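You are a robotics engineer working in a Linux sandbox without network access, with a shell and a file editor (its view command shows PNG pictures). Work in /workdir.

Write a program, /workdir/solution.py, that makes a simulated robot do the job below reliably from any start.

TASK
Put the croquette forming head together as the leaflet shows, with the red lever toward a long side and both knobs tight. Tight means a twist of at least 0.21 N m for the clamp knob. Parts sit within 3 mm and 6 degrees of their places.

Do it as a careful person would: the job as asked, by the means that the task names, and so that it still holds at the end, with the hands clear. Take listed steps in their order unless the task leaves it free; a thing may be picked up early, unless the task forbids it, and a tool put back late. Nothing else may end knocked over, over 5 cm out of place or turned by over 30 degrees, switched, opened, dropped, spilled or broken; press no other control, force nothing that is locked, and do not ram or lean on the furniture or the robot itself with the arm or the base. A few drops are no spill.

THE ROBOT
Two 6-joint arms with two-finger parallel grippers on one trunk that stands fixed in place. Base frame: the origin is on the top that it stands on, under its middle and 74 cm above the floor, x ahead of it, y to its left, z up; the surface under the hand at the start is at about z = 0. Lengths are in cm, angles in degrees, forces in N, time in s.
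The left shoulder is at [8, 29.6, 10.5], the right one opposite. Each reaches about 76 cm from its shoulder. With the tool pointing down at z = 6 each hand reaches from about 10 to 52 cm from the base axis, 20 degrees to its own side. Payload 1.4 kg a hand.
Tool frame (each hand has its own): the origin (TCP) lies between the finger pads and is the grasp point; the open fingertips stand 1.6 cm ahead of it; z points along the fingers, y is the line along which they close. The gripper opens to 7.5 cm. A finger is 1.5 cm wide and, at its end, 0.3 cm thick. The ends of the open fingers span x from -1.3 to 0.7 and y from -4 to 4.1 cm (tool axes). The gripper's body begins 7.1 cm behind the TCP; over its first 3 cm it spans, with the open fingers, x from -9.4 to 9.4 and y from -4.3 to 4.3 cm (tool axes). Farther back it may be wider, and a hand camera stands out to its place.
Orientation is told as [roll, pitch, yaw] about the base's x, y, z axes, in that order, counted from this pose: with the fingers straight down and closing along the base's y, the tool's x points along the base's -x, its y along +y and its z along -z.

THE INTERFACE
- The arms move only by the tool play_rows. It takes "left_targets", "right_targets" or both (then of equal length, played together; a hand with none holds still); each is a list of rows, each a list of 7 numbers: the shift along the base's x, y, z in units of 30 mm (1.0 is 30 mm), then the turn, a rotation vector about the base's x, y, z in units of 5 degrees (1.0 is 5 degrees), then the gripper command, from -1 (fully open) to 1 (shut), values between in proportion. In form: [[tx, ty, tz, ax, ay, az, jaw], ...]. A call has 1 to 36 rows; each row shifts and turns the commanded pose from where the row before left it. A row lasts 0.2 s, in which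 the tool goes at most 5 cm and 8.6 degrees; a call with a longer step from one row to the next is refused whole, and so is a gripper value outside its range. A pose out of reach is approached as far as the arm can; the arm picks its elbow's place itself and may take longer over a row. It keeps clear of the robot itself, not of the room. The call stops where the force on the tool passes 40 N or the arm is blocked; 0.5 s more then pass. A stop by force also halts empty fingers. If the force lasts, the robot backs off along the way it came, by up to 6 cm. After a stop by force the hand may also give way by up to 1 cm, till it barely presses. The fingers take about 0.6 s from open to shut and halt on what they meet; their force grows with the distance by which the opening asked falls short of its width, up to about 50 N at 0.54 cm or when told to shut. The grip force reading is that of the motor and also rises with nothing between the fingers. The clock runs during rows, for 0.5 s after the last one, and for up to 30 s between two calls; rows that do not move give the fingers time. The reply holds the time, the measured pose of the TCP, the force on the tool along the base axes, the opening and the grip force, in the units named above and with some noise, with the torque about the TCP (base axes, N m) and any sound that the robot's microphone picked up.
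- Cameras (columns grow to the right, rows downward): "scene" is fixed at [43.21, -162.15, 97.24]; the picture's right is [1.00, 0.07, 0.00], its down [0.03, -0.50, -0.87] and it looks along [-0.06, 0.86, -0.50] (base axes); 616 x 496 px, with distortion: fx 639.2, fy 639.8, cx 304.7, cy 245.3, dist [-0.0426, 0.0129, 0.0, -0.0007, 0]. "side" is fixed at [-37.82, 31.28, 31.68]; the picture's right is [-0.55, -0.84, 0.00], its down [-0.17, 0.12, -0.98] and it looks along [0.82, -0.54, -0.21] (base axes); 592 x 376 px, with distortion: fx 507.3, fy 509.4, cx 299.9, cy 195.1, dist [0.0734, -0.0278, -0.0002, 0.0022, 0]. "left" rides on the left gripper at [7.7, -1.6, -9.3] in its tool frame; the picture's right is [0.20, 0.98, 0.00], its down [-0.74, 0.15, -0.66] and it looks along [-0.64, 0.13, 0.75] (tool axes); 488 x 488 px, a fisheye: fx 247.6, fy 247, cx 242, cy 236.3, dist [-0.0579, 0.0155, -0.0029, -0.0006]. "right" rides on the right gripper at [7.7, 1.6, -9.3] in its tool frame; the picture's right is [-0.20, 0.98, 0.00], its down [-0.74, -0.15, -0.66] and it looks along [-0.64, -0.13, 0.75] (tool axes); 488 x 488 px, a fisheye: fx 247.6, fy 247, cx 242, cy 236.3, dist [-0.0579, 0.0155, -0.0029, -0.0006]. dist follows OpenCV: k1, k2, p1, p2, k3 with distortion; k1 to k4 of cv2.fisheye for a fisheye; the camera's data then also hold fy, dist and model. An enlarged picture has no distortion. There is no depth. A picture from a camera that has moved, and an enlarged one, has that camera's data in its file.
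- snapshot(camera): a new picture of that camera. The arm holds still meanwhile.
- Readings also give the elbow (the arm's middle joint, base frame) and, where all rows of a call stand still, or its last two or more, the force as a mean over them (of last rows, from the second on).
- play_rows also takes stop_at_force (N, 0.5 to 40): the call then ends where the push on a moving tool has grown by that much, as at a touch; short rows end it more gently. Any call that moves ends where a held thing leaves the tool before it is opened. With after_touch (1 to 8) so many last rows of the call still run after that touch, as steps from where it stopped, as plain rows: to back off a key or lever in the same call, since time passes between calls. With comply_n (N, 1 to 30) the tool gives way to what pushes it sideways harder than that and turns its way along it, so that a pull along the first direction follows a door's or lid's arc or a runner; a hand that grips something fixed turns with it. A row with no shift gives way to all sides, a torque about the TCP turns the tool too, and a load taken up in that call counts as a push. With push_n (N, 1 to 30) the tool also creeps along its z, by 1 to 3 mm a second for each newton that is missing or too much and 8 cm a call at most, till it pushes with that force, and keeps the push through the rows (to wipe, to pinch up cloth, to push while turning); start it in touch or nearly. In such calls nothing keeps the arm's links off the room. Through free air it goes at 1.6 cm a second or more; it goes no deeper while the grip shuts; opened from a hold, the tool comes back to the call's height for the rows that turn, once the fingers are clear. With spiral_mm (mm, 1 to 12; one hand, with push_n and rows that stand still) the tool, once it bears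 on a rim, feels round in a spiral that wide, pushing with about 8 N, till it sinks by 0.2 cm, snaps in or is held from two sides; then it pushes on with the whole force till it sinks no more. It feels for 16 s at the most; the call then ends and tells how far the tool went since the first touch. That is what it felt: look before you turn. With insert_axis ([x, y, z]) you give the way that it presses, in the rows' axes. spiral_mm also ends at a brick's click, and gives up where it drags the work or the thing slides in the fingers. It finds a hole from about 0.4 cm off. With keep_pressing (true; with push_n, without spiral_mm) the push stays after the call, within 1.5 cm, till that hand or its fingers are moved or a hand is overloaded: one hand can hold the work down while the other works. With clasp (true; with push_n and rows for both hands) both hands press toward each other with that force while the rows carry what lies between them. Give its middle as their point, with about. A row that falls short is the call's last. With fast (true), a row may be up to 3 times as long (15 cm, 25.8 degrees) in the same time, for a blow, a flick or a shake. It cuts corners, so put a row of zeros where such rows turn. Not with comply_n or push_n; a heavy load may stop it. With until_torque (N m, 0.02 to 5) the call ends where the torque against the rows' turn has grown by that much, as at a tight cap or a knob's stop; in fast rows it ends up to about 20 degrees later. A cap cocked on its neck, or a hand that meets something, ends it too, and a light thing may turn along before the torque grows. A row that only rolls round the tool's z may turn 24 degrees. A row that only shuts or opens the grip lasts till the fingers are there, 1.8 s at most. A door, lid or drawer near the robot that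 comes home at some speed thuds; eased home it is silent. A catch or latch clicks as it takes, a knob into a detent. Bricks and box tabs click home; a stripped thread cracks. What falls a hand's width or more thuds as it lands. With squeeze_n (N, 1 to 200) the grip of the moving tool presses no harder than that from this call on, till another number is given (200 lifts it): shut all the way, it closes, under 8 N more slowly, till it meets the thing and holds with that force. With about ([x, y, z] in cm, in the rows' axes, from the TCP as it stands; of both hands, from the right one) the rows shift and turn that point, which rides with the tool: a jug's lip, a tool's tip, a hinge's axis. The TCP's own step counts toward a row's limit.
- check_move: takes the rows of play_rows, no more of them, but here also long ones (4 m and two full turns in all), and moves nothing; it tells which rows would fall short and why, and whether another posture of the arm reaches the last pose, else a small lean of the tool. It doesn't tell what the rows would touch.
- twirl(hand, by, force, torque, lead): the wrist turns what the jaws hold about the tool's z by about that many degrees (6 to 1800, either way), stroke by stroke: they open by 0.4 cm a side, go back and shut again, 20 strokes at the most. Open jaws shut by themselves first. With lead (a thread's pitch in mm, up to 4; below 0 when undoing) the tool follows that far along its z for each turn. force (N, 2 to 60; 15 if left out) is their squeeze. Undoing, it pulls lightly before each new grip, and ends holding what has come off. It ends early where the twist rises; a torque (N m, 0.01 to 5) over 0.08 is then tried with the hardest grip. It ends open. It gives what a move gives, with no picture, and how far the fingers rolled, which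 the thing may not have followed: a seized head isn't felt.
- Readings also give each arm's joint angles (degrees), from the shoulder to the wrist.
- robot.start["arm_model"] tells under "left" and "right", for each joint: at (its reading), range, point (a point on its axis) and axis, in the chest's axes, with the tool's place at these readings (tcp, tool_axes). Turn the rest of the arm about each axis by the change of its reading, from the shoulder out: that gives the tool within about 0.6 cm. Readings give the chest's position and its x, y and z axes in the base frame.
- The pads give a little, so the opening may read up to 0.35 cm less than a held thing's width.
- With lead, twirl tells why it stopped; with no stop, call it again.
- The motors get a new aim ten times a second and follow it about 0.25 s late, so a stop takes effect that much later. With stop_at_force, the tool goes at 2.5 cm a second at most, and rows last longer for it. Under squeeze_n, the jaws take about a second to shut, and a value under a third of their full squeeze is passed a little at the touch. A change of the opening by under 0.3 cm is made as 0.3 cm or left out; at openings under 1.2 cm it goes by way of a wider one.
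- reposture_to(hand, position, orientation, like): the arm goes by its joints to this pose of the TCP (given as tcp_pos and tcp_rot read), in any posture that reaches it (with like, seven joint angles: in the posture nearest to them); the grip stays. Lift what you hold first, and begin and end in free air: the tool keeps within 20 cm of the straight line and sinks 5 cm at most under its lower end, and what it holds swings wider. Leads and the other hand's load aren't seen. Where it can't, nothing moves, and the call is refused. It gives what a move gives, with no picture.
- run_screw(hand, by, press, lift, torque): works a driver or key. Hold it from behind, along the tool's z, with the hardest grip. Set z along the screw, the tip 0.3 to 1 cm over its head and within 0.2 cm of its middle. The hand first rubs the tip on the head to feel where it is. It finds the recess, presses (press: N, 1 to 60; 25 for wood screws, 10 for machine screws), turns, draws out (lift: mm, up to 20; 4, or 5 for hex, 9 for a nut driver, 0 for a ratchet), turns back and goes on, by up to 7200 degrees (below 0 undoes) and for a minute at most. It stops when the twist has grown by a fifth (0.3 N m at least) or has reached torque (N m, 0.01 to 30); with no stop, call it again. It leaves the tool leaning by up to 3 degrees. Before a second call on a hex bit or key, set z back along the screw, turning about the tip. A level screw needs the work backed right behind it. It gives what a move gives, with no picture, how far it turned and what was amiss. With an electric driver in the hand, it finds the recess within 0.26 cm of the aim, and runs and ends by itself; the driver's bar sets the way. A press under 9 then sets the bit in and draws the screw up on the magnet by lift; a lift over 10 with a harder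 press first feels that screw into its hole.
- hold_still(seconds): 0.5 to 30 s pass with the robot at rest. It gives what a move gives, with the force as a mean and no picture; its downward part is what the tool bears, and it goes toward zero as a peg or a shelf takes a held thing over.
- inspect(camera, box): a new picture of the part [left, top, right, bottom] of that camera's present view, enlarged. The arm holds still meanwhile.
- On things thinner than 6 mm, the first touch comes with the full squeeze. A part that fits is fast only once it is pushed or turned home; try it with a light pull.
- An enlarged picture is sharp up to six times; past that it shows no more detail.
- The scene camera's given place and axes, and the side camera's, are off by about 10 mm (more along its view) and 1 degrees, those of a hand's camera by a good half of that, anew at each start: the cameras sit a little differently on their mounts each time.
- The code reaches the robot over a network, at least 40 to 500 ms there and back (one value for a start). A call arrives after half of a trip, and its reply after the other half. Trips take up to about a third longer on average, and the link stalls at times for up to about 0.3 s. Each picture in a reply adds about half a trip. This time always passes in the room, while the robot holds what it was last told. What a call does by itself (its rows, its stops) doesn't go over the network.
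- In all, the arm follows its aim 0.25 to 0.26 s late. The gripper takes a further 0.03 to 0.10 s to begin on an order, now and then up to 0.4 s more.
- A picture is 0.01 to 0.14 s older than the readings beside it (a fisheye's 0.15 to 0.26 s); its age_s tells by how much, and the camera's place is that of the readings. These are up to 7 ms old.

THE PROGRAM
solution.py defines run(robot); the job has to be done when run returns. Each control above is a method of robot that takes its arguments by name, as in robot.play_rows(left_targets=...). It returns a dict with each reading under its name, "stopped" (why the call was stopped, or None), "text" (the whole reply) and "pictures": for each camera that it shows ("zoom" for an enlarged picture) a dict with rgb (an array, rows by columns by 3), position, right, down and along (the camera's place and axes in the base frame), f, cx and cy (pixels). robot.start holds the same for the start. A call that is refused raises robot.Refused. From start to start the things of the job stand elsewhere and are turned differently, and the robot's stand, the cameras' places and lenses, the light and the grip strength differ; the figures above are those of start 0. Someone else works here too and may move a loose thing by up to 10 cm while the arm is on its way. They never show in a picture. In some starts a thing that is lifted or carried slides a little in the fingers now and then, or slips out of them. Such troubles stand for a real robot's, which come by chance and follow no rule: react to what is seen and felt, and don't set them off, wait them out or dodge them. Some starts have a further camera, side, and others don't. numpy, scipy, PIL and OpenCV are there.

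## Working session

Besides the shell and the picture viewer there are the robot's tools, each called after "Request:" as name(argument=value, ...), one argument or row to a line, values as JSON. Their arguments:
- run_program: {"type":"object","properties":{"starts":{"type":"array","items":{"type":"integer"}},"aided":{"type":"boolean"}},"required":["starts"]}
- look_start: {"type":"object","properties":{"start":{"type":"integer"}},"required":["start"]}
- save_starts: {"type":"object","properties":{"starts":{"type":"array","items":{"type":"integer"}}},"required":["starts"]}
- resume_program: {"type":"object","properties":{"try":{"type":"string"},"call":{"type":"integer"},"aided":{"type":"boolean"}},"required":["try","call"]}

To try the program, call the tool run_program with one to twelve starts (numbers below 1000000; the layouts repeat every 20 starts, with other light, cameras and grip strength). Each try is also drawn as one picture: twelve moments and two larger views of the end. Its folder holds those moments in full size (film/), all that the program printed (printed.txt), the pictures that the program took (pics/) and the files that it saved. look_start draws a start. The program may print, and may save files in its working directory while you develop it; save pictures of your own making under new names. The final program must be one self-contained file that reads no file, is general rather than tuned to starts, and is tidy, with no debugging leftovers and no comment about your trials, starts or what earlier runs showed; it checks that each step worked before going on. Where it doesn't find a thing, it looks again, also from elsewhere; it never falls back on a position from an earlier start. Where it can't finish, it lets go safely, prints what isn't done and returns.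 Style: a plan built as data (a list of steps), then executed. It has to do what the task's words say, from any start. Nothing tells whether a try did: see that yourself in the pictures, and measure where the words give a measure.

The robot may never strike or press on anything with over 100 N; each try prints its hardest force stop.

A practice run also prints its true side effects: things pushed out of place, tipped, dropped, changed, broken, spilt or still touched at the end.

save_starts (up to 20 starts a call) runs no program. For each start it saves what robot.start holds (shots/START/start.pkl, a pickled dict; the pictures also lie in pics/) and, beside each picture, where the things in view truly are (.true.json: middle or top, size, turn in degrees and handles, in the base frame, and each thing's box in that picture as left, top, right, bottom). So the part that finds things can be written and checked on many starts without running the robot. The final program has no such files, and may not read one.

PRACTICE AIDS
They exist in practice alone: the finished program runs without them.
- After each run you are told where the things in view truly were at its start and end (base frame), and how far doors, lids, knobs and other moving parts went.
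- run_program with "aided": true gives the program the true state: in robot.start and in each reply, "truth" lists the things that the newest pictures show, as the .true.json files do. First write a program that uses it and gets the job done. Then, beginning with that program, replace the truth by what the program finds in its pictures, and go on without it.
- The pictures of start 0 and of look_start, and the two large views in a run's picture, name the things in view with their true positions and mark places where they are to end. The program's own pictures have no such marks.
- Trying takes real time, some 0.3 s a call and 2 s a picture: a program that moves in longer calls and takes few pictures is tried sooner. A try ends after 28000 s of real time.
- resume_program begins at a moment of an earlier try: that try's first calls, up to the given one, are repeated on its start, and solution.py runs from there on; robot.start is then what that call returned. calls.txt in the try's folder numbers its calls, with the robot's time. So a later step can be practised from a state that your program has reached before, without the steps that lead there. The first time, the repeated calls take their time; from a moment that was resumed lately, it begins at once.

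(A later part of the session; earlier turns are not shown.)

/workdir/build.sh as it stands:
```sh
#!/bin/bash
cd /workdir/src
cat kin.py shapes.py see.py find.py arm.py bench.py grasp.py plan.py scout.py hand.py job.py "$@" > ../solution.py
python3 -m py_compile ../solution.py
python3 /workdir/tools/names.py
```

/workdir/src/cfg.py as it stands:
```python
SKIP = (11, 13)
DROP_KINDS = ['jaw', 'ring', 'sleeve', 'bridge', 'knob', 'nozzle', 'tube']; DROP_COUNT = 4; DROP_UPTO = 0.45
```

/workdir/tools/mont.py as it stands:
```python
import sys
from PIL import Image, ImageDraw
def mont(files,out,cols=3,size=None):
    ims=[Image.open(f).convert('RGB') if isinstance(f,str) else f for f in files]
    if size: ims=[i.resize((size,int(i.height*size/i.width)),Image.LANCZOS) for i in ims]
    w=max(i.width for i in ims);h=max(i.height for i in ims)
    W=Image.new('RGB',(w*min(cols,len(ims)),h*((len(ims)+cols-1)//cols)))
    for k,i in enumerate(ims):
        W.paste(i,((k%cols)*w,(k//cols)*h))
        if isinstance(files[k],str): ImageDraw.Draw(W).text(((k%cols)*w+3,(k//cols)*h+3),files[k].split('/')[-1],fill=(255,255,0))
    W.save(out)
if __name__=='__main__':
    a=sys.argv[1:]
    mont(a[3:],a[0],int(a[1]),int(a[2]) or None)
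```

```bash
cd /workdir; cat src/find.py src/scout.py src/debug.py
```

```text
# ---------------------------------------------------------------- finding things on the table

FACES = {"plate": PLATE_TOP, "ring": RING_TOP, "bridge": BRIDGE_TOP, "jaw": JAW_TOP,
         "nozzle": NOZZLE_TOP, "sleeve": SLEEVE_TOP, "knob": KNOB_TOP, "tube": TUBE_TOP}
PERIODS = {"plate": 180, "ring": 360, "bridge": 180, "jaw": 360}
# The parts that can fall over, and by how many degrees they then lean.
FALLEN = {"sleeve": 90, "knob": 90, "nozzle": 90, "tube": 82.7}
# These look much the same when upside down.
TWO_ENDED = ("knob", "nozzle")
# How far off a pose may be (cm and radians) before it is fitted.
UNCALIBRATED = np.array([1.5, 1.5, 1.5, 0.08, 0.08, 0.1])
CALIBRATED = np.array([0.5, 0.5, 0.25, 0.012, 0.012, 0.05])
RESTING = np.array([0.6, 0.6, 0.2, 0.008, 0.008, 0.1])


def middle_of(kind):
    """The middle of a part's main body, in its own frame."""
    return np.array([3.5, 0.9, 0.0]) if kind == "jaw" else FACES[kind] / 2 * UP * (kind in FALLEN)


def has_fallen(T):
    return T[2, 2] < 0.5


def overturned(kind, T):
    """The pose of a round part that has been turned end over end where it is."""
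    return T @ pose(DOWN_AXES, 2 * middle_of(kind))


def heading_of(T):
    return np.degrees(np.arctan2(T[1, 2], T[0, 2])) if has_fallen(T) else yaw_of(T)


def about_middle(kind, T):
    """A part as a body in a level frame at its middle, and that frame's pose."""
    middle = pose(about_z(heading_of(T)), apply(T, middle_of(kind)))
    return [(SHAPES[kind], inv(middle) @ T)], middle


def resting(kind, x, y, heading, fallen=False):
    """The pose of a part that rests on the table with its middle at x, y."""
    if not fallen:
        return flat(x, y, heading) @ pose(p=-middle_of(kind) * (1, 1, 0))
    T = flat(x, y, heading) @ pose(turn([0, np.radians(FALLEN[kind]), 0])) @ pose(p=-middle_of(kind))
    return raised(T, -apply(T, SHAPES[kind].points)[:, 2].min())


def laid_flat(kind, T):
    return resting(kind, *apply(T, middle_of(kind))[:2], heading_of(T), has_fallen(T))


def plan_of(kind, fallen):
    """The edges by which a resting part is known from above: their points, their tangents and their height."""
    shape, T = SHAPES[kind], resting(kind, 0, 0, 0, fallen)
    points, tangents = shape.edges(np.array([-100.0, 0, 0])) if fallen else (shape.points, shape.tangents)
    level = apply(T, middle_of(kind))[2] if fallen else FACES[kind]
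    chosen = np.nonzero(np.abs(apply(T, points)[:, 2] - level) < (0.4 if fallen else 0.03))[0]
    chosen = chosen[np.linspace(0, len(chosen) - 1, 90 if fallen or kind in PERIODS else 48).astype(int)]
    return apply(T, points[chosen]), tangents[chosen] @ T[:3, :3].T, level


class Overhead:
    """A picture redrawn as the level z would look from straight above."""

    def __init__(self, view, z=1.4, centre=None, half=36.0, cell=0.15, steepest=66):
        self.view, self.z, self.cell, self.eye = view, z, cell, view.T[:3, 3]
        self.corner = (self.eye[:2] if centre is None else centre[:2]) - half
        self.n = 4 * int(half / cell / 2)
        P = self.places(np.stack(np.meshgrid(np.arange(self.n), np.arange(self.n)), -1))
        seen = apply(inv(view.T), P)
        uv = view.project(seen)
        self.image = view.sample(uv)
        clear = view.clear(seen[2::4, 2::4].reshape(-1, 3), 0.2).reshape(self.n // 4, -1)
        self.valid = cv2.resize(clear.astype(np.float32), None, fx=4, fy=4) > 0.9
        self.valid &= unit(self.eye - P)[..., 2] > np.cos(np.radians(steepest))
        self.fields = {}

    def places(self, cells):
        return np.concatenate([self.corner + self.cell * cells, np.full(cells.shape[:-1] + (1,), self.z)], -1)

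    def field(self, blur, stride):
        if (blur, stride) not in self.fields:
            self.fields[blur, stride] = (edge_directions(self.image, blur) * self.valid)[:, ::stride, ::stride]
        return self.fields[blur, stride]

    def matches(self, kind, most, fallen=False, slack=0.0, least=0.3):
        """The likeliest poses of a part that rests on the table, as (score, pose)."""
        points, tangents, level = plan_of(kind, fallen)
        scale = (self.eye[2] - self.z) / (self.eye[2] - level)
        stride = 2 if kind in PERIODS else 1
        field = self.field(2 * stride + round(slack / self.cell), stride)
        yaws = np.arange(0, 360 if fallen else PERIODS.get(kind, 1), 7.5 if fallen or kind == "jaw" else 4)
        pad, n = int(12 * scale / self.cell / stride), field.shape[1]
        field = np.pad(field, ((0, 0), (pad, pad), (pad, pad))).astype(np.uint16)
        best, best_yaw = np.zeros((n, n), np.uint16), np.zeros((n, n))
        for yaw in yaws:
            R = about_z(yaw)
            at = np.round(points @ R.T * scale / self.cell / stride).astype(int) + pad
            normal = tangents @ (about_z(90) @ R).T
            total = np.zeros_like(best)
            for k, (x, y, _) in zip(direction_index(normal), at):
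                total += field[k, y:y + n, x:x + n]
            best_yaw[total > best] = yaw
            best = np.maximum(best, total)
        best = best / (255 * len(points))
        found = []
        while len(found) < most and best.max() > least:
            y, x = np.unravel_index(best.argmax(), best.shape)
            p = self.eye + (self.places(stride * np.array([x, y])) - self.eye) / scale
            found.append((float(best[y, x]), resting(kind, p[0], p[1], best_yaw[y, x], fallen)))
            cv2.circle(best, (int(x), int(y)), int(1.2 / self.cell / stride), 0, -1)
        return found


def fit_part(view, kind, T, spread=RESTING, others=(), reach=6):
    """Refine a part's pose T (base frame) in one picture."""
    bodies, middle = about_middle(kind, T)
    eye = inv(view.T)
    fit = fit_edges(view, bodies, eye @ middle, spread, [(s, eye @ B) for s, B in others], reach)
    return fit._replace(X=view.T @ fit.X @ bodies[0][1])


def seek_part(view, kind, T, others, span):
    """Fit a loose part that is expected within span (cm) of the pose T."""
    bodies, middle = about_middle(kind, T)
    fit = seek(view, bodies, middle, CALIBRATED, others, span)
    return fit._replace(X=fit.X @ bodies[0][1])


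def seek(view, bodies, T, spread, others, span=1.0, swing=0.06):
    """Fit bodies that are expected within span (cm) and swing (radians) of the pose T (base frame)."""
    eye = inv(view.T)
    others = [(shape, eye @ B) for shape, B in others]
    across = (span, min(span / 10, 0.1))
    grid = lattice(across, across, None, None, None, (swing, 0.02) if swing else None)
    start, _ = best_shift(view, bodies, eye @ T, grid, others, blur=4)
    fit = fit_edges(view, bodies, start, spread, others, reach=10, prior=eye @ T)
    return fit._replace(X=view.T @ fit.X)


def spot_plate(views, guesses=(), load=()):
    """The pose of the plate, which may bear a load [(shape, seat)], or None if the pictures do not show it."""
    fits = []
    for view in views:
        for T in [*guesses, *(T for _, T in Overhead(view).matches("plate", 2, slack=0.8))]:
            for reach in (14, 6):
                fit = fit_part(view, "plate", T, UNCALIBRATED, [(shape, T @ seat) for shape, seat in load], reach)
                T = fit.X
            fits.append(fit)
    best = max(fits, key=lambda fit: fit.share * min(1.0, fit.count / 500), default=None)
    return laid_flat("plate", best.X) if best and best.share > 0.42 else None


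def vote(views, shape, poses, blur):
    """How well the shape's edges agree with all the pictures, for each of the poses."""
    pick = np.linspace(0, len(shape.points) - 1, 110).astype(int)
    ends = np.r_[shape.points[pick], shape.points[pick] + 0.2 * shape.tangents[pick]]
    scores = np.zeros(len(poses))
    for view in views:
        X = inv(view.T) @ poses
        uv = view.project((ends @ X[:, :3, :3].transpose(0, 2, 1) + X[:, None, :3, 3]).astype(np.float32))
        uv, ahead = uv[:, :len(pick)], uv[:, len(pick):]
        kind = (direction_index((ahead - uv).reshape(-1, 2)).reshape(len(poses), -1) + 4) % 8
        field = view.directions(blur)
        x, y = np.clip(uv + 0.5, 0, len(field[0]) - 1).astype(int).transpose(2, 0, 1)
        scores += ((field[kind, y, x] - field.mean(0, np.float32)[y, x]) * view.shows(uv, 12)).mean(1)
    return scores


def find_leaflet(views, base):
    """The pose of the leaflet, which stands facing the arm's base."""
    shape, rough = SHAPES["leaflet"], []
    offsets = np.array([flat(x, y) for x in np.arange(-36, 37, 2.0) for y in np.arange(36, 76, 1.5)])
    for yaw in np.arange(-110, 11, 3.0):
        poses = flat(base[0], base[1], yaw) @ offsets
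        scores = vote(views, shape, poses, 8)
        rough.append((scores.max(), poses[scores.argmax()]))
    around = np.array([flat(d[0], d[1], d[5]) for d in lattice((2.4, 0.4), (1.6, 0.4), None, None, None, (3, 0.75))])
    poses = np.vstack([T @ around for _, T in sorted(rough, key=lambda r: -r[0])[:5]])
    return poses[vote(views, shape, poses, 3).argmax()]


# ---------------------------------------------------------------- getting to know the table

# Stations are (azimuth, radius, height, lean) about the arm's base; plate looks are (lean, sideways lean, spin).
FINGER_LOOKS = [(6.0, (15, 24, 13, -20)), (4.0, (-20, 24, 13, -15))]
NEAR_LOOKS = [(-20, 24, 13, -15), (15, 24, 13, -15), (48, 24, 13, -15), (74, 24, 13, -15),
              (68, 36, 12, 0), (42, 36, 12, 0), (15, 36, 12, 0), (-15, 36, 12, 0)]
FAR_LOOKS = [(-28, 45, 12, 10), (-8, 51, 12, 20), (8, 54, 13, 25), (22, 50, 13, 20), (46, 46, 12, 10), (70, 45, 12, 10)]
PLATE_LOOKS = [(0, 0, 0), (30, 0, 0), (10, 20, -90), (10, 20, -50), (10, -20, 90), (10, -20, 50), (-15, 0, 0), (15, 0, 20)]
LOOKING_OPENING = 0.6
# The support that a part needs from the pictures while there are more to take, and once there are none.
CERTAIN, LIKELY = 0.54, 0.43


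class Scout:
    """Looks over the table with the empty hand and keeps the map up to date."""

    def __init__(self, arm, bench):
        self.arm, self.bench, self.rounds = arm, bench, 0

    def go(self, T, opening=LOOKING_OPENING):
        self.arm.travel(self.arm.within_reach(T), self.bench.skyline(), opening)

    def looks(self, stations):
        """Pictures from those stations that can be reached; each new round of looking shifts them a little."""
        views, shift = [], (0, 6, -6)[self.rounds % 3]
        for azimuth, radius, height, lean in stations:
            with suppress(Unreachable, Halted):
                self.go(self.arm.station(azimuth + shift, radius, height, lean, spin=3 * shift))
                views.append(self.arm.look())
        return views

    def sight_fingers(self):
        """Where the fingers are as seen from their camera."""
        arm, fits, given = self.arm, [], inv(self.arm.given_mount)
        for opening, station in FINGER_LOOKS:
            self.go(arm.station(*station), opening)
            view = arm.look((124, 170, 364, 410))
            view.hidden, bodies = [], [(finger_outline(view.opening), np.eye(4))]
            start, _ = best_shift(view, bodies, given, lattice((1.2, 0.15), (1.2, 0.15), (1.2, 0.3), None, None, None), blur=4)
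            fits.append(fit_edges(view, bodies, start, [0.6, 0.6, 0.6, 0.01, 0.01, 0.01], reach=14, prior=given))
        return [fit for fit in fits if fit.share > 0.55]

    def calibrate(self, views, fingers, plate):
        """Look at the plate from many sides to learn the arm's errors; gives the plate's pose."""
        arm, bodies, views = self.arm, [(SHAPES["plate"], np.eye(4))], list(views)
        azimuth, _ = arm.polar(plate[:3, 3])
        for lean, side, spin in PLATE_LOOKS:
            aimed = pose(about_z(azimuth) @ turn([np.radians(side), 0, 0]), plate[:3, 3]) @ tool_pose((0, 0, 2), 0, lean)
            with suppress(Unreachable, Halted):
                self.go(aimed @ pose(about_z(-spin), (0, 0, -10.5)))
                views.append(arm.look_at(apply(plate, SHAPES["plate"].points)))
        for span in (2.4, 0.6):
            sightings, grid = [], lattice((span, 0.3), (span, 0.3), None, None, None, (span / 25, 0.03))
            for view in views:
                X, _ = best_shift(view, bodies, inv(arm.place_camera(view).T) @ plate, grid, blur=4)
                fit = fit_edges(view, bodies, fit_edges(view, bodies, X, UNCALIBRATED, reach=16).X, UNCALIBRATED, reach=6)
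                if fit.share > 0.48 and fit.count >= 500:
                    sightings.append((view.joints, fit))
            if len(sightings) < 4:
                raise Trouble("the base plate could not be measured")
            plate = arm.calibrate(sightings, fingers, plate)
        return plate

    def survey(self):
        """Calibrate the arm and draw the first map."""
        arm, bench = self.arm, self.bench
        try:
            fingers = self.sight_fingers()
            views = self.looks(NEAR_LOOKS)
            plate = spot_plate(views)
            if plate is None:
                raise Trouble("the base plate was not found")
            bench.add("plate", self.calibrate(views, fingers, plate))
            views = [arm.place_camera(view) for view in views]
            bench.fixtures.append((SHAPES["leaflet"], find_leaflet(views, arm.chain.base)))
            bench.detect(views + self.looks(FAR_LOOKS), LIKELY, fallen_too=False)
        finally:
            self.rounds += 1

    def search(self, point):
        """Look the table over around a point, and farther off for as long as parts are missing."""
        arm, bench = self.arm, self.bench
        azimuth, radius = arm.polar(point)
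        radius = np.clip(radius, 20, 52)
        lean = np.interp(radius, (20, 36, 52), (-15, 0, 25))
        near = [(azimuth + np.degrees(side / radius), min(radius + out, 54), 11, lean) for side, out in ((0, 4), (9, -3), (-9, -3))]
        self.rounds += 1
        seen = []
        for stations in (near, NEAR_LOOKS[:4], NEAR_LOOKS[4:], FAR_LOOKS):
            views = self.looks(stations)
            bench.review(views)
            seen += views
            bench.detect(seen, LIKELY if stations is FAR_LOOKS else CERTAIN, fallen_too=True)
            if not bench.missing():
                return

    def find_plate_again(self):
        """Look for the plate around its last place, and farther off if it is not there."""
        bench = self.bench
        azimuth, radius = self.arm.polar(bench.plate.middle())
        for stations in ([(azimuth + side, radius - 2, 13, 5) for side in (-10, 10)], NEAR_LOOKS):
            T = spot_plate(self.looks(stations), [bench.plate.T], [(p.shape, p.seat) for p in bench.fitted()])
            if T is not None:
                bench.put_plate(min((T, T @ flat(0, 0, 180)), key=lambda U: abs(wrap(yaw_of(U) - yaw_of(bench.plate.T)))))
                return
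        raise Trouble("the base plate was not found")


# ================= development layer (not part of the final program)
import pickle as _pk, time as _time, traceback as _tb, os as _os
np.set_printoptions(precision=2, suppress=True, linewidth=220)
_LOG = open('log.txt', 'w'); _T0 = _time.time(); _VIEWS = []; _FITS = []; _DEG = np.array([1, 1, 1, 57.3, 57.3, 57.3]); _ST = {'n': 0, 'job': None, 'truth': []}
def note(*a):
    print('%4d %4.0f' % (_ST['n'], _time.time() - _T0), *a, file=_LOG, flush=True)
class _Robot:
    def __init__(s, r): s.r = r; s.start = r.start; s.Refused = r.Refused; s.calls = []; s.C = read_pose(r.start, 'right'); s.chain = Chain(r.start, 'right') if 'arm_model' in r.start else Chain(_pk.load(open(RESUME, 'rb'))['start'], 'right')
    def __getattr__(s, n):
        def f(**k):
            r = getattr(s.r, n)(**k); _ST['n'] += 1
            for row in k.get('right_targets', ()):
                s.C = pose(turn(np.radians(5 * np.array(row[3:6]))) @ s.C[:3, :3], s.C[:3, 3] + 3 * np.array(row[:3]))
            if r.get('stopped') or 'out of reach' in r.get('text', ''): s.C = read_pose(r, 'right')
            r['cmd'] = np.degrees(s.chain.inverse(s.C))
            s.calls.append((n, {a: b for a, b in k.items() if 'targets' not in a}, {a: b for a, b in r.items() if a not in ('pictures', 'text')}))
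            odd = [l for l in r.get('text', '').split('\n') if l.strip() and not l.startswith(('t:', 'left_', 'right_', 'chest', 'right joints allow', 'left joints allow'))]
            if odd and n not in ('inspect', 'snapshot'): note('TEXT', [l[:400] for l in odd])
            if _ST['n'] >= STOP_AT: raise KeyError('stop')
            if r.get('stopped'): note('STOPPED', r['stopped'][:90], r.get('right_tcp_pos'), 'w', r.get('right_grip_width'))
            if np.linalg.norm(r.get('right_force', 0)) > 15: note('FORCE', r['right_force'])
            return r
        return f
_look = Arm.look
def _look2(s, box=None):
    v = _look(s, box); v.id = len(_VIEWS)
    _VIEWS.append({k: x for k, x in v.__dict__.items() if k not in ('rgb', 'image', 'field', 'hidden')} | {'n': _ST['n'], 'mount': s.mount}); return v
Arm.look = _look2
_NAME = {id(s): k for k, s in SHAPES.items()}
_fit_edges = fit_edges
def fit_edges(view, bodies, X, spread, others=(), reach=10, prior=None):
    f = _fit_edges(view, bodies, X, spread, others, reach, prior)
    if _ST.get('rec') and hasattr(view, 'id'):
        nm = lambda B: [(_NAME.get(id(s)), b) for s, b in B if id(s) in _NAME]
        _FITS.append((view.id, nm(bodies), f.X, nm(others), f.share, X if prior is None else prior, spread))
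        note('   fit v%d %s share %.2f n %d' % (view.id, _NAME.get(id(bodies[0][0])), f.share, f.count), gap(X if prior is None else prior, f.X) * _DEG)
    return f
def _wrap(cls, name, after=None, before=None):
    old = getattr(cls, name)
    def f(s, *a, **k):
        if before: before(s, *a, **k)
        r = old(s, *a, **k)
        if after: after(s, r, *a, **k)
        return r
    setattr(cls, name, f)
def _base(A, B): return np.r_[B[:3, 3] - A[:3, 3], np.degrees(turn_of(B[:3, :3] @ A[:3, :3].T))]
_F = lambda arm: np.array(arm.reply.get('right_force'))
def _quiet(cls, name):
    old = getattr(cls, name)
    def f(*a, **k):
        was = _ST.get('rec'); _ST['rec'] = False
        try: return old(*a, **k)
        finally: _ST['rec'] = was
    setattr(cls, name, f)
for _c, _n in ((Bench, 'detect'), (Bench, 'review'), (Scout, 'survey'), (Scout, 'find_plate_again')): _quiet(_c, _n)
_wrap(Arm, 'settle', lambda s, r, T, *a: note('   settle', _base(T, s.tool()), _F(s), 'q', np.degrees(s.chain.inverse(s.read())).round(), 'cmd-q', (s.reply['cmd'] - np.degrees(s.chain.inverse(s.read()))).round(1)))
_wrap(Arm, 'calibrate', lambda s, r, S, F, P: note('calibrate', len(S), len(F), np.degrees(s.offsets), gap(s.given_mount, s.mount) * _DEG, 'rms', np.array([gap(s.chain.forward(q + s.offsets) @ s.mount, r @ inv(f.X)) for q, f in S]).std(0) * _DEG))
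_wrap(Arm, 'lower', lambda s, r, T: note('   lower', _base(T, s.tool()), _F(s)))
_wrap(Arm, 'touch_down', lambda s, r, m: note('   touched', s.tool()[:3, 3], s.goal()[:3, 3], _F(s)))
_wrap(Hand, 'pick', lambda s, r, g, w: note('  picked w %.2f' % s.arm.opening(), 'hold vs plan', gap(inv(g.hand), s.hold) * _DEG), lambda s, g, w: note('  pick', g.part.kind, 'cost %.1f' % g.cost, 'az/r', np.array(s.arm.polar(g.part.middle())), 'q', np.degrees(s.arm.joints(g.part.T @ g.hand)).round(), 'lean %.0f' % tilt_of(g.hand)))
_wrap(Hand, 'slid_hold', lambda s, r, *a: note('  SLID?', gap(s.hold, r) * _DEG))
_wrap(Hand, 'set_down', None, lambda s, T: note('  SETDOWN', s.part.kind, T[:2, 3]))
_wrap(Fitter, 'level', lambda s, r, T: note('  level', gap(T, s.arm.tool() @ s.hand.hold) * _DEG, _F(s.arm)))
_wrap(Fitter, 'insert', None, lambda s, T: note('  insert'))
_wrap(Fitter, 'check_seat', None, lambda s, *a: note('  check'))
_wrap(Screwer, 'sight_knob', lambda s, r, *a: note('  KNOB height %.2f' % r, 'plate', s.bench.plate.T[:2, 3], round(yaw_of(s.bench.plate.T), 1)))
_wrap(Screwer, 'run_down', lambda s, r, *a: note('  RUN %.2f' % r, 'w', s.arm.opening()))
_wrap(Screwer, 'tighten', lambda s, r, f, st, idle: note('  TIGHTEN', r, 'idle %.2f' % idle, np.array([c[2]['right_ft_torque'][2] for c in _ST['robot'].calls[_ST['t0']:]])), lambda s, *a: _ST.update(t0=len(_ST['robot'].calls)))
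_wrap(Bench, 'forget', None, lambda s, p: note('  FORGET', p.kind, p.middle()))
_wrap(Bench, 'add', lambda s, p, *a: note('  part', p.kind, p.middle()[:2], round(yaw_of(p.T))))
_wrap(Scout, 'search', lambda s, r, p: note('SEARCHED', s.bench.missing()), lambda s, p: note('SEARCH', p))
_wrap(Scout, 'survey', lambda s, r: note('SURVEYED', s.bench.missing()))
_wrap(Scout, 'find_plate_again', lambda s, r: note('REPLATE', gap(_ST['pl'], s.bench.plate.T) * _DEG), lambda s: _ST.update(pl=s.bench.plate.T))
def _stock(job, step, troubled):
    if job.bench.parts and not troubled: _save(job, PLAN.index(step))
    note('STEP', PLAN.index(step), step.name, 'AGAIN' * troubled)
_wrap(Job, 'take_stock', None, _stock)
_misalignment = misalignment
def misalignment(kind, miss):
    r = _misalignment(kind, miss); note('  MISS %.3f' % r, miss * _DEG); return r
_print = print
def print(*a, **k):
    if 'file' not in k: note('TROUBLE', *a)
    _print(*a, **k)
def _save(job, k):
    a, b = job.arm, job.bench
    _pk.dump(dict(offsets=a.offsets, mount=a.mount, given=a.given_mount, aim=a.aim, asked=a.asked, parts=[(p.kind, p.T, p.seat) for p in b.parts], done={n: b.parts.index(p) for n, p in job.done.items() if p in b.parts}, leaflet=b.fixtures[1][1], used=b.used, n=_ST['n'], start={k: x for k, x in _ST['start'].items() if k != 'pictures'} | {'pictures': {'right': _ST['start']['pictures']['right']}}), open('state%d.pkl' % k, 'wb'))
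def _restore(robot, fn):
    d = _pk.load(open(fn, 'rb')); robot.start = _ST['start'] = d['start']; job = Job(robot); a, b = job.arm, job.bench
    a.offsets, a.mount, a.aim, a.asked = d['offsets'], d['mount'], d['aim'], d['asked']
    for kind, T, seat in d['parts']: b.add(kind, T).seat = seat
    job.done = {n: b.parts[i] for n, i in d['done'].items()}
    b.fixtures.append((SHAPES['leaflet'], d['leaflet'])); b.used = d['used']; _ST['n'] = d['n']
    a.reply = robot.hold_still(seconds=0.5)
    return job
RESUME = None; SKIP = (); STOP_AT = 10**9
_run = run
def run(robot):
    robot = _ST['robot'] = _Robot(robot); _ST['start'] = robot.start; _ST['rec'] = True
    PLAN[:] = [s for k, s in enumerate(PLAN) if k not in SKIP]
    try:
        if RESUME:
            job = _restore(robot, RESUME); job.work(); job.withdraw(); print([s.name for s in job.pending()])
        else: _run(robot)
    except Exception as e:
        note('FAILED', repr(e), _tb.format_exc()[-900:]); print('FAILED', repr(e))
    print('calls', _ST['n'], 'time', round(_time.time() - _T0), 'cpu', round(_time.process_time()), 'MB', __import__('resource').getrusage(0).ru_maxrss // 1000)
    _pk.dump((_VIEWS, _FITS, robot.calls), open('dbg.pkl', 'wb'))
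```

```bash
cd /workdir; : > src/cfg.py; ./build.sh debug.py cfg.py; cat tools/t15.py; timeout 550 python3 tools/t15.py 8 5 3 2>&1 | tail -70
```

```text
# offline: planner + routes over the layouts
exec(open('/workdir/tools/dev.py').read())
import time
st=pickle.load(open(f'shots/0/start.pkl','rb'))
class R:
    start=st
    class Refused(Exception):pass
def fake(job):
    arm=job.arm;arm.rows=0;arm.top=0
    def pj(path,**k):
        if any(q is None for q in path): raise Trouble('out of reach')
        P=[arm.aim]+[arm.chain.forward(q) for q in path];rows=np.array(rows_along(P,0))
        if min(arm.chain.margins(q).min() for q in path)<-0.5: print('  LIMIT',min(arm.chain.margins(q).min() for q in path))
        if np.linalg.norm(rows[:,:3],axis=1).max()*3>5 or np.linalg.norm(rows[:,3:6],axis=1).max()*5>8.6:print('  STEP')
        arm.emin=min([getattr(arm,'emin',99)]+[np.degrees(q[2]) for q in path]);arm.aim=P[-1];arm.rows+=len(path);arm.top=max(arm.top,max(p[2,3] for p in P))
    arm.play_joints=pj;arm.opening=lambda:arm.asked;arm.read=lambda:arm.aim
def bench_of(job,s):
    b=job.bench
    for t in truth(s):
        if t['name'] in KIND:b.add(KIND[t['name']],true_pose(t))
        elif 'leaflet' in t['name']:b.fixtures.append((SHAPES['leaflet'],flat(*t['centre'][:2],t['yaw'])@flat(0,-9.65)))
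    return b
if __name__=='__main__':
  for s in (map(int,sys.argv[1:]) if len(sys.argv)>1 else range(20)):
    job=Job(R);arm=job.arm;fake(job);t0=time.time();b=bench_of(job,s);out=[]
    fs=[f for k in (s,s+20,s+40) for f in glob.glob(f'/workdir/runs/0[2-9]*_start{k}/state1.pkl')]
    if fs:
        arm.offsets=pickle.load(open(fs[-1],'rb'))['offsets'];o=arm.station(*arm.polar(b.plate.T[:3,3]),5);arm.shift=(o-arm.true(o))[:3,3]*(1,1,0);out.append(str(arm.shift[:2].round(1)))
        for p in b.parts:p.T=pose(p=-arm.shift)@p.T
        b.fixtures[1]=(b.fixtures[1][0],pose(p=-arm.shift)@b.fixtures[1][1])
    for stn in NEAR_LOOKS+FAR_LOOKS: job.scout.go(arm.station(*stn))
    def carry(g,rise):
        gr=g.grip;arm.top=0
        job.hand.reach(arm.above(g.part.T@g.hand,3.0)@BACK_OFF,gr.width+PICK_GAP);H=likely_holds(inv(g.hand),apply(g.hand,GRIP_POINT))[1];job.hand.part,job.hand.hold=g.part,H;arm.asked=0.0;arm.opening=lambda:gr.width
        job.hand.carry(raised(g.target,rise)@inv(H));arm.opening=lambda:arm.asked;arm.asked=gr.width+.8;g.part.T=g.target;job.hand.part=None;arm.aim=arm.chain.forward(arm.joints(raised(g.target@inv(H),gr.rise+.5)))
    def d(g,T):
        G=T@g.hand;return '%d/%d/e%d/r%d'%(tilt_of(G),np.degrees(arm.joints(G)[5]),np.degrees(arm.joints(G)[2]),np.degrees(np.arcsin(G[2,1])))
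    for step in PLAN:
      try:
        if isinstance(step,Screwing):
            if g is None: continue
            k=best_stroke(arm,b,g.part);out.append('(%d/%d)'%(10*len(k)-10,tilt_of(k[0])));continue
        tg=[b.plate.T@x for x in step.seats]
        o=step.kind[0]
        for _ in range(3):
            g,direct=choose_grasp(arm,b,b.loose(step.kind),tg,step.depth+1.2)
            if direct: break
            o+='[%s %.1f]'%(d(g,g.part.T),g.cost);carry(g,4)
        if g is NO_GRASP or not direct: out.append(o+':FAIL');continue
        o+=':%s %.1f'%(d(g,g.part.T),g.cost) if g.cost>2 or arm.stretch(g.part.T@g.hand) or step.kind=='ring' else '';carry(g,step.depth+1.4);g.part.seat=inv(b.plate.T)@g.target
        out.append(o+('^%d'%arm.top if arm.top>16 else ''))
      except Trouble as e:
        import traceback;os.environ.get("TB") and traceback.print_exc();out.append(o+':TROUBLE(%s r%d)'%(e,arm.polar(g.part.middle())[1]));job.hand.part=None;g.part.T=g.target;g.part.seat=inv(b.plate.T)@g.target
    print(s,'%.0fs'%(time.time()-t0),arm.rows,'emin %d'%arm.emin,' '.join(out),flush=True)
8 43s 821 emin 43 [0.3 0.6] j j j j j j:7/40/e149/r0 2.9 r:19/31/e45/r0 1.4 s s b k (180/7) k[52/33/e47/r21 3.6] (120/25) n t^16
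5 14s 768 emin 40 [-0.1  0.3] j j j j j j r:7/13/e73/r0 0.6 s s b k (180/0) k (180/0) n t^16
3 16s 775 emin 43 [ 1.  -0.3] j j j j j j r:19/35/e58/r0 1.4 s s b k (120/19) k (180/0) n t^16
```

```bash
cd /workdir; grep -n -E "STEP|pick|lower|TROUBLE|SETDOWN|FORGET|part knob" runs/025_start48/log.txt | sed -n '/STEP 12/,$p' | head -40; ls start0/pics
```

```text
608: 567 2033 STEP 12 second knob on its stud 
609: 567 2047   pick knob cost 4.6 az/r [ 8.04 69.08] q [ 8. 65. 42. 20. 96. 35.] lean 53
615: 577 2071    lower [ 0.23  0.07  0.37  0.01 -0.98 -0.04] [8.3 0.6 2.2]
616: 580 2075   FORGET knob [ 74.58 -20.62   0.36]
617: 580 2075 TROUBLE second knob on its stud: the fingers missed the knob
618: 580 2075 STEP 12 second knob on its stud AGAIN
621: 591 2098   part knob [ 74.24 -19.42] 0
623: 591 2112   pick knob cost 4.9 az/r [ 8.82 69.06] q [ 10.  66.  41.  22. 102.  39.] lean 53
627: 599 2132    lower [ 0.19  0.15  0.27  0.24 -0.8   0.07] [1.3 0.4 1. ]
633: 603 2143 TROUBLE second knob on its stud: the knob is not in the hand as it should be
634: 603 2143 STEP 12 second knob on its stud AGAIN
635: 605 2160   SETDOWN knob [ 32.31 -20.43]
644: 625 2231   pick knob cost 0.4 az/r [20. 28.] q [ 20.   1. 126.  38.  88.   1.] lean 14
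648: 632 2247    lower [ 0.09  0.03  0.03  0.1  -0.18  0.01] [-0.2 -0.2 -0.2]
652: 636 2254   picked w 2.89 hold vs plan [-0.06  0.05 -0.04  1.22  0.4  -1.39]
674: 647 2301 STEP 13 second knob screwed tight 
750: 741 3051 STEP 14 nozzle in the bridge 
751: 741 3052   pick nozzle cost 0.4 az/r [-14.58  46.65] q [-15.  41.  68.  56.  88.   1.] lean 14
755: 750 3062    lower [ 0.01 -0.12  0.07 -0.11  0.12  0.31] [ 1.1 -1.1  0.9]
759: 754 3068   picked w 3.89 hold vs plan [ 0.04 -0.01 -0.08 -0.31 -0.52  0.11]
776: 763 3093 STEP 15 filling tube in the nozzle 
777: 763 3094   pick tube cost 0.6 az/r [57.89 27.81] q [ 58.  -6. 129.  37.  88.  -2.] lean 20
781: 771 3104    lower [ 0.    0.03 -0.04  0.15 -0.12 -0.03] [-0.3  0.   1.1]
785: 775 3110   picked w 2.29 hold vs plan [ 0.02  0.09  0.11 -0.83  1.03 -0.9 ]
807: 788 3144 TROUBLE The forming head is put together.
808: 788 3144 TROUBLE calls 788 time 3144 cpu 119 MB 470
000_left.json
000_left.png
000_right.json
000_right.png
000_scene.json
000_scene.png
000_side.json
000_side.png
```

```bash
cd /workdir; sed -n 608,634p runs/025_start48/log.txt | cut -c1-200; cat tools/ov.py; cat tools/dev.py
```

```text
 567 2033 STEP 12 second knob on its stud 
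 567 2047   pick knob cost 4.6 az/r [ 8.04 69.08] q [ 8. 65. 42. 20. 96. 35.] lean 53
 570 2059    fit v166 knob share 0.61 n 224 [ 0.19  0.02  0.46  0.61 -0.43 -0.03]
 571 2061    settle [ 0.   -0.08  0.26 -0.32 -0.02  0.3 ] [-9.7 -1.5 -1.7] q [ 8. 60. 46. 21. 96. 35.] cmd-q [ 0.1 -0.2  1.  -0.8  0.2  0.7]
 572 2063    fit v167 knob share 0.59 n 225 [-0.   -0.37 -0.21 -0.57  0.18 -0.01]
 573 2066    settle [ 0.01 -0.06  0.05 -0.12  0.16  0.02] [4.9 0.9 0.9] q [ 8. 60. 46. 21. 96. 35.] cmd-q [ 0.1 -0.4  1.5 -1.2  0.2  0.7]
 574 2067    fit v168 knob share 0.59 n 227 [-0.01  0.07  0.11  0.05 -0.02  0.07]
 577 2071    lower [ 0.23  0.07  0.37  0.01 -0.98 -0.04] [8.3 0.6 2.2]
 580 2075   FORGET knob [ 74.58 -20.62   0.36]
 580 2075 TROUBLE second knob on its stud: the fingers missed the knob
 580 2075 STEP 12 second knob on its stud AGAIN
 585 2087 REPLATE [ 0.09 -0.    0.    0.    0.    0.48]
 585 2087 SEARCH [ 72.53 -20.82   4.55]
 591 2098   part knob [ 74.24 -19.42] 0
 591 2098 SEARCHED []
 591 2112   pick knob cost 4.9 az/r [ 8.82 69.06] q [ 10.  66.  41.  22. 102.  39.] lean 53
 594 2124    fit v174 knob share 0.58 n 224 [-0.    0.23  0.37 -0.75 -0.05  0.04]
 595 2127    settle [ 0.    0.11  0.09  0.19 -0.15  0.16] [-2.9 -1.2 -0.5] q [ 10.  60.  45.  22. 102.  39.] cmd-q [ 0.  -0.1  1.  -0.7  0.4  0.6]
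 596 2128    fit v175 knob share 0.52 n 227 [-0.04 -0.12  0.    0.06  0.07 -0.03]
 599 2132    lower [ 0.19  0.15  0.27  0.24 -0.8   0.07] [1.3 0.4 1. ]
 603 2143    fit v176 knob share 0.25 n 201 [-0.05 -0.01  0.05  0.35 -0.54 -4.21]
 603 2143    fit v176 knob share 0.29 n 218 [-0.03 -0.02  0.13 -0.39 -0.03  5.89]
 603 2143    fit v176 knob share 0.29 n 218 [-0.03 -0.02  0.13 -0.39 -0.03  5.89]
 603 2143   SLID? [ 0.37 -0.1  -0.14  3.07  6.7   3.11]
 603 2143    fit v176 knob share 0.31 n 213 [ 0.03 -0.09  0.08 -0.   -1.1   5.25]
 603 2143 TROUBLE second knob on its stud: the knob is not in the hand as it should be
 603 2143 STEP 12 second knob on its stud AGAIN
# overlay: python3 tools/ov.py RUN v1 v2 ...
exec(open('/workdir/tools/dev.py').read())
def load(run):
    V,F,C=pickle.load(open(f'{run}/dbg.pkl','rb'))
    fs=sorted(f for f in glob.glob(f'{run}/pics/*.png') if '/000_' not in f and ('zoom' in f or 'right' in f))
    return V,F,C,fs[-len(V):]
def getview(V,fs,i):
    v=View(loadpic(fs[i]));v.__dict__.update(V[i]);v.hidden=[(gripper_shape(v.opening),inv(V[i]['mount']))];return v
if __name__=='__main__' and len(sys.argv)>2:
    run=glob.glob(f'/workdir/runs/{sys.argv[1]}*')[0];V,F,C,fs=load(run);ims=[]
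    for a in sys.argv[2:]:
        i=int(a.rstrip('r'));v=getview(V,fs,i);B=lambda L:[(SHAPES[k],b) for k,b in L]
        ims.append(draw(v,[(B(f[1]),f[2],B(f[3])) for f in F if f[0]==i and f[1] and a[-1]!='r'],scale=1.5 if len(sys.argv)>3 else 2))
    mont(ims,'/tmp/a.png',min(len(ims),2 if len(ims)<5 else 3))
import json,pickle,glob,sys,os
sys.path.insert(0,'/workdir/tools')
for _f in ['kin','shapes','see','find','arm','bench','grasp','plan','scout','hand','job']: exec(open(f'/workdir/src/{_f}.py').read())
from PIL import Image
from mont import mont
np.set_printoptions(precision=3,suppress=True,linewidth=200)
def loadpic(fn):
    c=json.load(open(fn.replace('.png','.json')));c['rgb']=np.array(Image.open(fn).convert('RGB'));return c
def truth(s):
    th={}
    for f in glob.glob(f'/workdir/shots/{s%20}/pics/*.true.json'):
        for t in json.load(open(f))['things']: th[(t['name'],tuple(t['centre']))]=t
    return list(th.values())
def draw(view,items,scale=2,im=None):
    im=cv2.resize(view.rgb,None,fx=scale,fy=scale,interpolation=cv2.INTER_CUBIC) if im is None else im
    for k,(bodies,X,*rest) in enumerate(items):
        e=Edges(view,bodies,X,rest[0] if rest else (),most=900)
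        if len(e.P)==0: continue
        for u in (view.project(apply(X,e.P))+.5)*scale-.5:
            cv2.circle(im,(int(round(u[0]*16)),int(round(u[1]*16))),10,[(255,0,0),(0,255,255),(255,0,255),(0,255,0)][k%4],-1,cv2.LINE_AA,4)
    return Image.fromarray(im)
I4=np.eye(4)
KIND={'forming head plate':'plate','iris jaw':'jaw','drive ring':'ring','bridge plate':'bridge','spacer sleeve':'sleeve','clamp knob':'knob','dough nozzle':'nozzle','filling tube':'tube'}
def true_pose(t):
    k=KIND[t['name']];T=flat(*t['centre'][:2],t['yaw'])
    return T@flat(*{'jaw':(-3.0,-.85),'ring':(0,2.15)}.get(k,(0,0)))
def mkview(d):
    v=View.__new__(View);v.__dict__.update(d);v.image=cv2.GaussianBlur(((v.rgb.astype(np.float32)+8)/128)**GAMMA,(0,0),.7);v.field=(None,None);v.hidden=[];return v
def mkarm(model,chest,given):
    a=Arm.__new__(Arm);a.chain=Chain({'arm_model':model,'chest position':chest},'right');a.given_mount=a.mount=given;a.offsets=np.zeros(6);return a
```

```bash
cd /workdir; cat src/shapes.py | sed -n 1,290p
```

```text
# ---------------------------------------------------------------- part models (cm)

def arc(cx, cy, r, a0=0.0, a1=360.0, step=0.1):
    n = max(4, int(abs(np.radians(a1 - a0)) * r / step), int(abs(a1 - a0) / 10))
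    a = np.radians(np.linspace(a0, a1, n + 1))
    return np.c_[cx + r * np.cos(a), cy + r * np.sin(a)]


def resample(loop, step=0.1):
    """Evenly spaced points and unit tangents of a closed outline."""
    loop = np.vstack([loop, loop[:1]])
    seg = np.diff(loop, axis=0)
    length = np.hypot(*seg.T)
    keep = length > 1e-9
    first, seg, length = loop[:-1][keep], seg[keep], length[keep]
    ends = np.cumsum(length)
    n = max(24, int(ends[-1] / step))
    s = (np.arange(n) + 0.5) * ends[-1] / n
    i = np.searchsorted(ends, s)
    along = seg[i] / length[i, None]
    return first[i] + along * (s - ends[i] + length[i])[:, None], along


class Slab:
    """An outline with round holes, extruded from z0 to z1."""

    CELL = 0.04

    def __init__(self, outline, holes, z0, z1):
        self.z0, self.z1, self.holes, self.depth = z0, z1, holes, None
        self.outline = outline
        self.middle = (outline.min(0) + outline.max(0)) / 2
        self.radius = np.hypot(*(outline - self.middle).T).max()

    def tiers(self):
        """Outlines, each with the height that the body has within it."""
        return [(self.z1, self.outline)]

    def inside(self, xy):
        """How deep points lie within the outline (negative outside)."""
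        half = self.radius + 1.0
        if self.depth is None:
            n = int(2 * half / self.CELL) + 1
            mask = np.zeros((n, n), np.uint8)
            cells = lambda p: np.round((p - self.middle + half) / self.CELL * 16).astype(np.int32)
            cv2.fillPoly(mask, [cells(self.outline)], 1, shift=4)
            for hole in self.holes:
                cv2.fillPoly(mask, [cells(arc(*hole))], 0, shift=4)
            self.depth = (cv2.distanceTransform(mask, cv2.DIST_L2, 5) - 1.0
                          - cv2.distanceTransform(1 - mask, cv2.DIST_L2, 5)) * self.CELL
        ij = np.clip(((xy - self.middle + half) / self.CELL + 0.5).astype(int), 0, len(self.depth) - 1)
        return self.depth[ij[..., 1], ij[..., 0]]

    def blocks(self, P, eye, grow):
        """Which sight lines from the points P to the eye pass through the slab."""
        d = eye - P
        dz = np.where(np.abs(d[:, 2]) < 1e-6, 1e-6, d[:, 2])
        ta, tb = (self.z0 - grow - P[:, 2]) / dz, (self.z1 + grow - P[:, 2]) / dz
        o, e = P[:, :2] - self.middle, d[:, :2]
        a, b = (e * e).sum(1) + 1e-9, (o * e).sum(1)
        disc = b * b - a * ((o * o).sum(1) - (self.radius + grow) ** 2)
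        root = np.sqrt(np.maximum(disc, 0))
        t0 = np.maximum(np.maximum(np.minimum(ta, tb), (-b - root) / a), 0)
        t1 = np.minimum(np.minimum(np.maximum(ta, tb), (-b + root) / a), 1)
        hit = (disc > 0) & (t1 > t0)
        i = np.nonzero(hit)[0]
        if len(i):
            t = t0[i, None] + (t1 - t0)[i, None] * np.linspace(0, 1, 9)
            hit[i] = (self.inside(P[i, None, :2] + t[..., None] * e[i, None]) > -grow).any(1)
        return hit


class Solid:
    """The convex hull of some points."""

    def __init__(self, points):
        self.points, self.planes = points, ConvexHull(points).equations

    def tiers(self):
        z = self.points[:, 2]
        chords = np.linspace(self.points[:, None], self.points[None], 60).reshape(-1, 3)
        levels = np.arange(z.min(), z.max() - 0.5, 1.0)
        return [(level + 1.0, cv2.convexHull(chords[chords[:, 2] >= level, :2].astype(np.float32))[:, 0]) for level in levels]

    def blocks(self, P, eye, grow):
        at_point = P @ self.planes[:, :3].T + self.planes[:, 3] - grow
        at_eye = self.planes[:, :3] @ eye + self.planes[:, 3] - grow
        t = at_point / (at_point - at_eye + 1e-9)
        enters = np.where(at_point > 0, np.where(at_eye > 0, 2, t), 0).max(1)
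        return enters < np.where(at_eye > 0, t, 1).min(1)


class Shape:
    """A part as edges to look for in pictures and slabs that hide them."""

    def __init__(self):
        self.points, self.tangents = np.zeros((0, 3)), np.zeros((0, 3))
        self.posts, self.slabs = [], []

    def rim(self, loop, z):
        p, t = resample(loop)
        self.points = np.vstack([self.points, np.c_[p, np.full(len(p), z)]])
        self.tangents = np.vstack([self.tangents, np.c_[t, np.zeros(len(t))]])
        return self

    def line(self, corners, step=0.1):
        for a, b in zip(corners[:-1], corners[1:]):
            n = max(1, int(np.linalg.norm(b - a) / step))
            self.points = np.vstack([self.points, a + (b - a) * (np.arange(n)[:, None] + 0.5) / n])
            self.tangents = np.vstack([self.tangents, np.tile(unit(b - a), (n, 1))])
        return self

    def slab(self, outline, holes, z0, z1, corners=()):
        self.slabs.append(Slab(outline, holes, z0, z1))
        for loop in [outline] + [arc(*h) for h in holes]:
            self.rim(loop, z0)
            self.rim(loop, z1)
        self.posts += [(x, y, 0.0, z0, z1) for x, y in corners]
        return self

    def post(self, x, y, r, z0, z1, bevel=0.0, bore=0.0, mouth=0.0, foot=True):
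        """An upright cylinder with a bevelled top and, optionally, a countersunk bore."""
        self.slabs.append(Slab(arc(x, y, r), [(x, y, bore + mouth)] if bore else [], z0, z1 - bevel))
        self.posts.append((x, y, r, z0, z1 - bevel))
        self.rim(arc(x, y, r), z1 - bevel)
        if foot:
            self.rim(arc(x, y, r), z0)
        if bevel:
            self.slabs.append(Slab(arc(x, y, r - bevel / 2), [(x, y, bore + mouth)] if bore else [], z0, z1))
            self.rim(arc(x, y, r - bevel), z1)
        if bore:
            self.rim(arc(x, y, bore + mouth), z1)
        if mouth:
            self.rim(arc(x, y, bore), z1 - mouth)
        return self

    def edges(self, eye):
        """Edge points and tangents, with the posts' outlines as seen from the eye."""
        P, T = [self.points], [self.tangents]
        for x, y, r, z0, z1 in self.posts:
            n = max(3, int((z1 - z0) / 0.1))
            z = z0 + (z1 - z0) * (np.arange(n) + 1.0) / (n + 1)
            reach = np.hypot(eye[0] - x, eye[1] - y)
            if reach < 1.5 * r:
                continue
            toward, spread = np.arctan2(eye[1] - y, eye[0] - x), np.arccos(r / reach)
            for a in (toward + spread, toward - spread)[:2 if r else 1]:
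                P.append(np.c_[np.full(n, x + r * np.cos(a)), np.full(n, y + r * np.sin(a)), z])
                T.append(np.tile(UP, (n, 1)))
        return np.vstack(P), np.vstack(T)

    def blocks(self, P, eye, grow):
        hit = np.zeros(len(P), bool)
        for slab in self.slabs:
            hit |= slab.blocks(P, eye, grow)
        return hit


def polar(r, deg):
    return r * np.cos(np.radians(deg)), r * np.sin(np.radians(deg))


PLATE_TOP, STUD_X, STUD_TOP, PIN_TOP = 1.6, 7.84, 7.28, 2.71
PIN = np.array([4.695, 0.577, 0.0])
PEG = np.array([2.905, 1.112, 0.0])
JAW_TOP, RING_TOP, SLEEVE_TOP, BRIDGE_TOP, KNOB_TOP, NOZZLE_TOP, TUBE_TOP = 1.4, 0.6, 3.2, 1.0, 1.8, 3.4, 4.4
SPIGOT, SHANK, LEVER = 0.9, 3.0, 8.6
JAW_TIP = np.array([0.152, 1.16])
SIXTHS = [about_z(60 * k) for k in range(6)]


def make_shapes():
    corners = [arc(x * 7.91, y * 4.905, 1.58, a, a + 90) for x, y, a in ((1, 1, 0), (-1, 1, 90), (-1, -1, 180), (1, -1, 270))]
    plate = Shape().slab(np.vstack(corners), [(0, 0, 1.56)], 0.48, PLATE_TOP)
    for R in SIXTHS:
        plate.post(*(R @ PIN)[:2], 0.295, PLATE_TOP, PIN_TOP, bevel=0.11)
    for x in (STUD_X, -STUD_X):
        plate.post(x, 0, 0.385, PLATE_TOP, STUD_TOP, bevel=0.06)

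    sector = np.vstack([JAW_TIP, arc(0, 0, 5.802, -19.15, 39.2)])
    jaw = Shape().slab(sector, [(*PIN[:2], 0.375)], 0.02, JAW_TOP - 0.015, corners=sector[[0, 1, -1]])
    jaw.post(*PEG[:2], 0.6, JAW_TOP - 0.015, 3.0, bevel=0.15, foot=False)

    disc = np.vstack([arc(0, 0, 5.585, -77.5, 257.5), arc(0, -8.7, 1.21, 180, 360)])
    ring = Shape().slab(disc, [(0, 0, 1.495)] + [(*(R @ [2.891, 1.112, 0])[:2], 0.755) for R in SIXTHS], 0, RING_TOP)
    ring.post(0, -LEVER, 0.895, RING_TOP, 3.4, bevel=0.2)

    bar = np.vstack([arc(7.8, 0, 1.571, -81, 81), [[0.23, 2.768], [-0.23, 2.768]],
                     arc(-7.8, 0, 1.571, 99, 261), [[-0.23, -2.768], [0.23, -2.768]]])
    bridge = Shape().slab(bar, [(0, 0, 1.576), (7.8, 0, 0.49), (-7.8, 0, 0.49)], 0.03, BRIDGE_TOP - 0.01)

    knob = Shape().post(0, 0, 1.472, 0.38, KNOB_TOP, bore=0.455).post(0, 0, 1.05, 0, 0.38).rim(arc(0, 0, 0.43), 0.03)
    nozzle = Shape().post(0, 0, 1.985, SPIGOT + 0.02, NOZZLE_TOP - 0.01, bore=0.855, mouth=0.145)
    nozzle.post(0, 0, 1.49, 0.07, SPIGOT + 0.02).rim(arc(0, 0, 0.855), 0.07)

    def on_board(x, up):
        return np.array([x, up * np.sin(np.radians(27.3)), up * np.cos(np.radians(27.3))])

    leaflet = Shape().line([on_board(-21, 29.6), on_board(-21, 0), on_board(21, 0), on_board(21, 29.6)], 0.4)
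    for up in (9.6, 18.1, 26.5):
        leaflet.line([on_board(-20, up), on_board(20, up)], 1.0)
    for x in (-10, 0, 10):
        leaflet.line([on_board(x, 1), on_board(x, 26.5)], 1.0)
    leaflet.slabs.append(Solid(np.array([p for x in (-21, 21) for p in (on_board(x, 0), on_board(x, 29.6), (x, 19.3, 0))])))
    return {
        "leaflet": leaflet, "plate": plate, "jaw": jaw, "ring": ring, "bridge": bridge, "knob": knob, "nozzle": nozzle,
        "sleeve": Shape().post(0, 0, 0.89, 0.03, SLEEVE_TOP - 0.02, bore=0.45, mouth=0.1),
        "tube": Shape().post(0, 0, 1.185, SHANK + 0.01, TUBE_TOP - 0.01, bore=0.505).post(0, 0, 0.8, 0.07, SHANK + 0.01),
    }


SHAPES = make_shapes()

# Cross sections of a finger from its tip up: front z, x and outer y; back z, x and outer y; inner y.
FINGER = np.array([[1.6, 0.5, 0.28, 1.6, -0.53, 0.17, 0.0], [1.27, 0.52, 0.335, 1.0, -1.07, 0.27, -0.02],
                   [-1.16, 0.536, 0.76, -0.63, -2.61, 0.8, 0.05], [-3.2, 0.556, 1.6, -3.17, -4.86, 1.7, 0.21],
                   [-4.6, 0.6, 2.15, -4.1, -7.0, 2.2, 0.3], [-6.0, 0.6, 2.3, -4.6, -9.3, 2.3, 0.35]])
FINGER_TIP, FULL_OPENING = 1.6, 7.5


def box_corners(xs, ys, zs):
    return np.array([(x, y, z) for x in xs for y in ys for z in zs], float)


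def stands_shape(base):
    """The robot's own column and the feet of its arms; base is where one arm stands."""
    stands = Shape().post(0, 0, 5.0, 0, 4.5).post(0, 0, 3.2, 0, 45)
    for y in (base[1], -base[1]):
        foot = box_corners((0.5, 9), (y - 10, y + 10), (0,))[[0, 1, 3, 2], :2]
        stands.post(base[0], y, 5.2, 0, 22).slab(foot, [], 0, 0.6)
    return stands


def finger_corners(opening):
    """Per finger and section: the front inner, front outer, back outer and back inner corner (tool frame)."""
    one = np.array([[(xf, yi, zf), (xf, yf, zf), (xb, yb, zb), (xb, yi, zb)] for zf, xf, yf, zb, xb, yb, yi in FINGER])
    one[..., 1] += opening / 2
    return one, one * [1, -1, 1]


def gripper_shape(opening):
    """The gripper as what it hides from the hand's camera."""
    shape = Shape()
    for finger in finger_corners(opening):
        shape.slabs += [Solid(finger[i:i + 2].reshape(-1, 3)) for i in range(len(FINGER) - 1)]
    shape.slabs.append(Solid(box_corners((-9.3, 1.4), (-6.3, 6.3), (-22, -6.0))))
    return shape


def finger_outline(opening):
    """The edges of the open fingers that stand out against the table."""
    shape = Shape()
    for finger in finger_corners(opening):
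        shape.line(np.vstack([finger[3::-1, 1], finger[0, 0], finger[:4, 3]]), 0.04)
    return shape


def patch(a, b, c, step=0.55):
    """Points that fill the parallelogram with the corner a and its neighbours b and c."""
    a, b, c = (np.asarray(v, float) for v in (a, b, c))
    s, t = (np.linspace(0, 1, 2 + int(np.linalg.norm(v - a) / step)) for v in (b, c))
    return (a + s[:, None, None] * (b - a) + t[:, None] * (c - a)).reshape(-1, 3)


@lru_cache(maxsize=None)
def hand_points(opening):
    """Points on those sides of the fingers, gripper, camera and wrist that could touch things (tool frame)."""
    points = []
    for finger in finger_corners(opening):
        for low, high in zip(finger[:-1], finger[1:]):
            for corners in np.linspace(low, high, 2 + int(np.abs(high - low).max() / 0.45)):
                for a, b in ((0, 1), (1, 2), (2, 3), (3, 0)):
                    points.append(np.linspace(corners[a], corners[b], 2 + int(np.abs(corners[a] - corners[b]).max() / 0.9)))
    half = max(4.4, opening / 2 + 2.6)
    points.append(patch((-9.4, -half, -6.2), (1.4, -half, -6.2), (-9.4, half, -6.2), 0.8))
    points.append(patch((1.4, -half, -6.2), (1.4, -half, -9.0), (1.4, half, -6.2), 0.8))
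    camera = [(6.2, -8.9), (9.3, -8.9), (10.1, -10.1), (10.1, -12.5)]
    for (x0, z0), (x1, z1) in zip(camera[:-1], camera[1:]):
        points.append(patch((x0, -0.6, z0), (x1, -0.6, z1), (x0, 3.8, z0), 0.8))
    for z in (-13.0, -20.0):
        wrist = arc(-4.4, 0, 7.0, step=1.0)
        points.append(np.c_[wrist, np.full(len(wrist), z)])
    return np.vstack(points)
```

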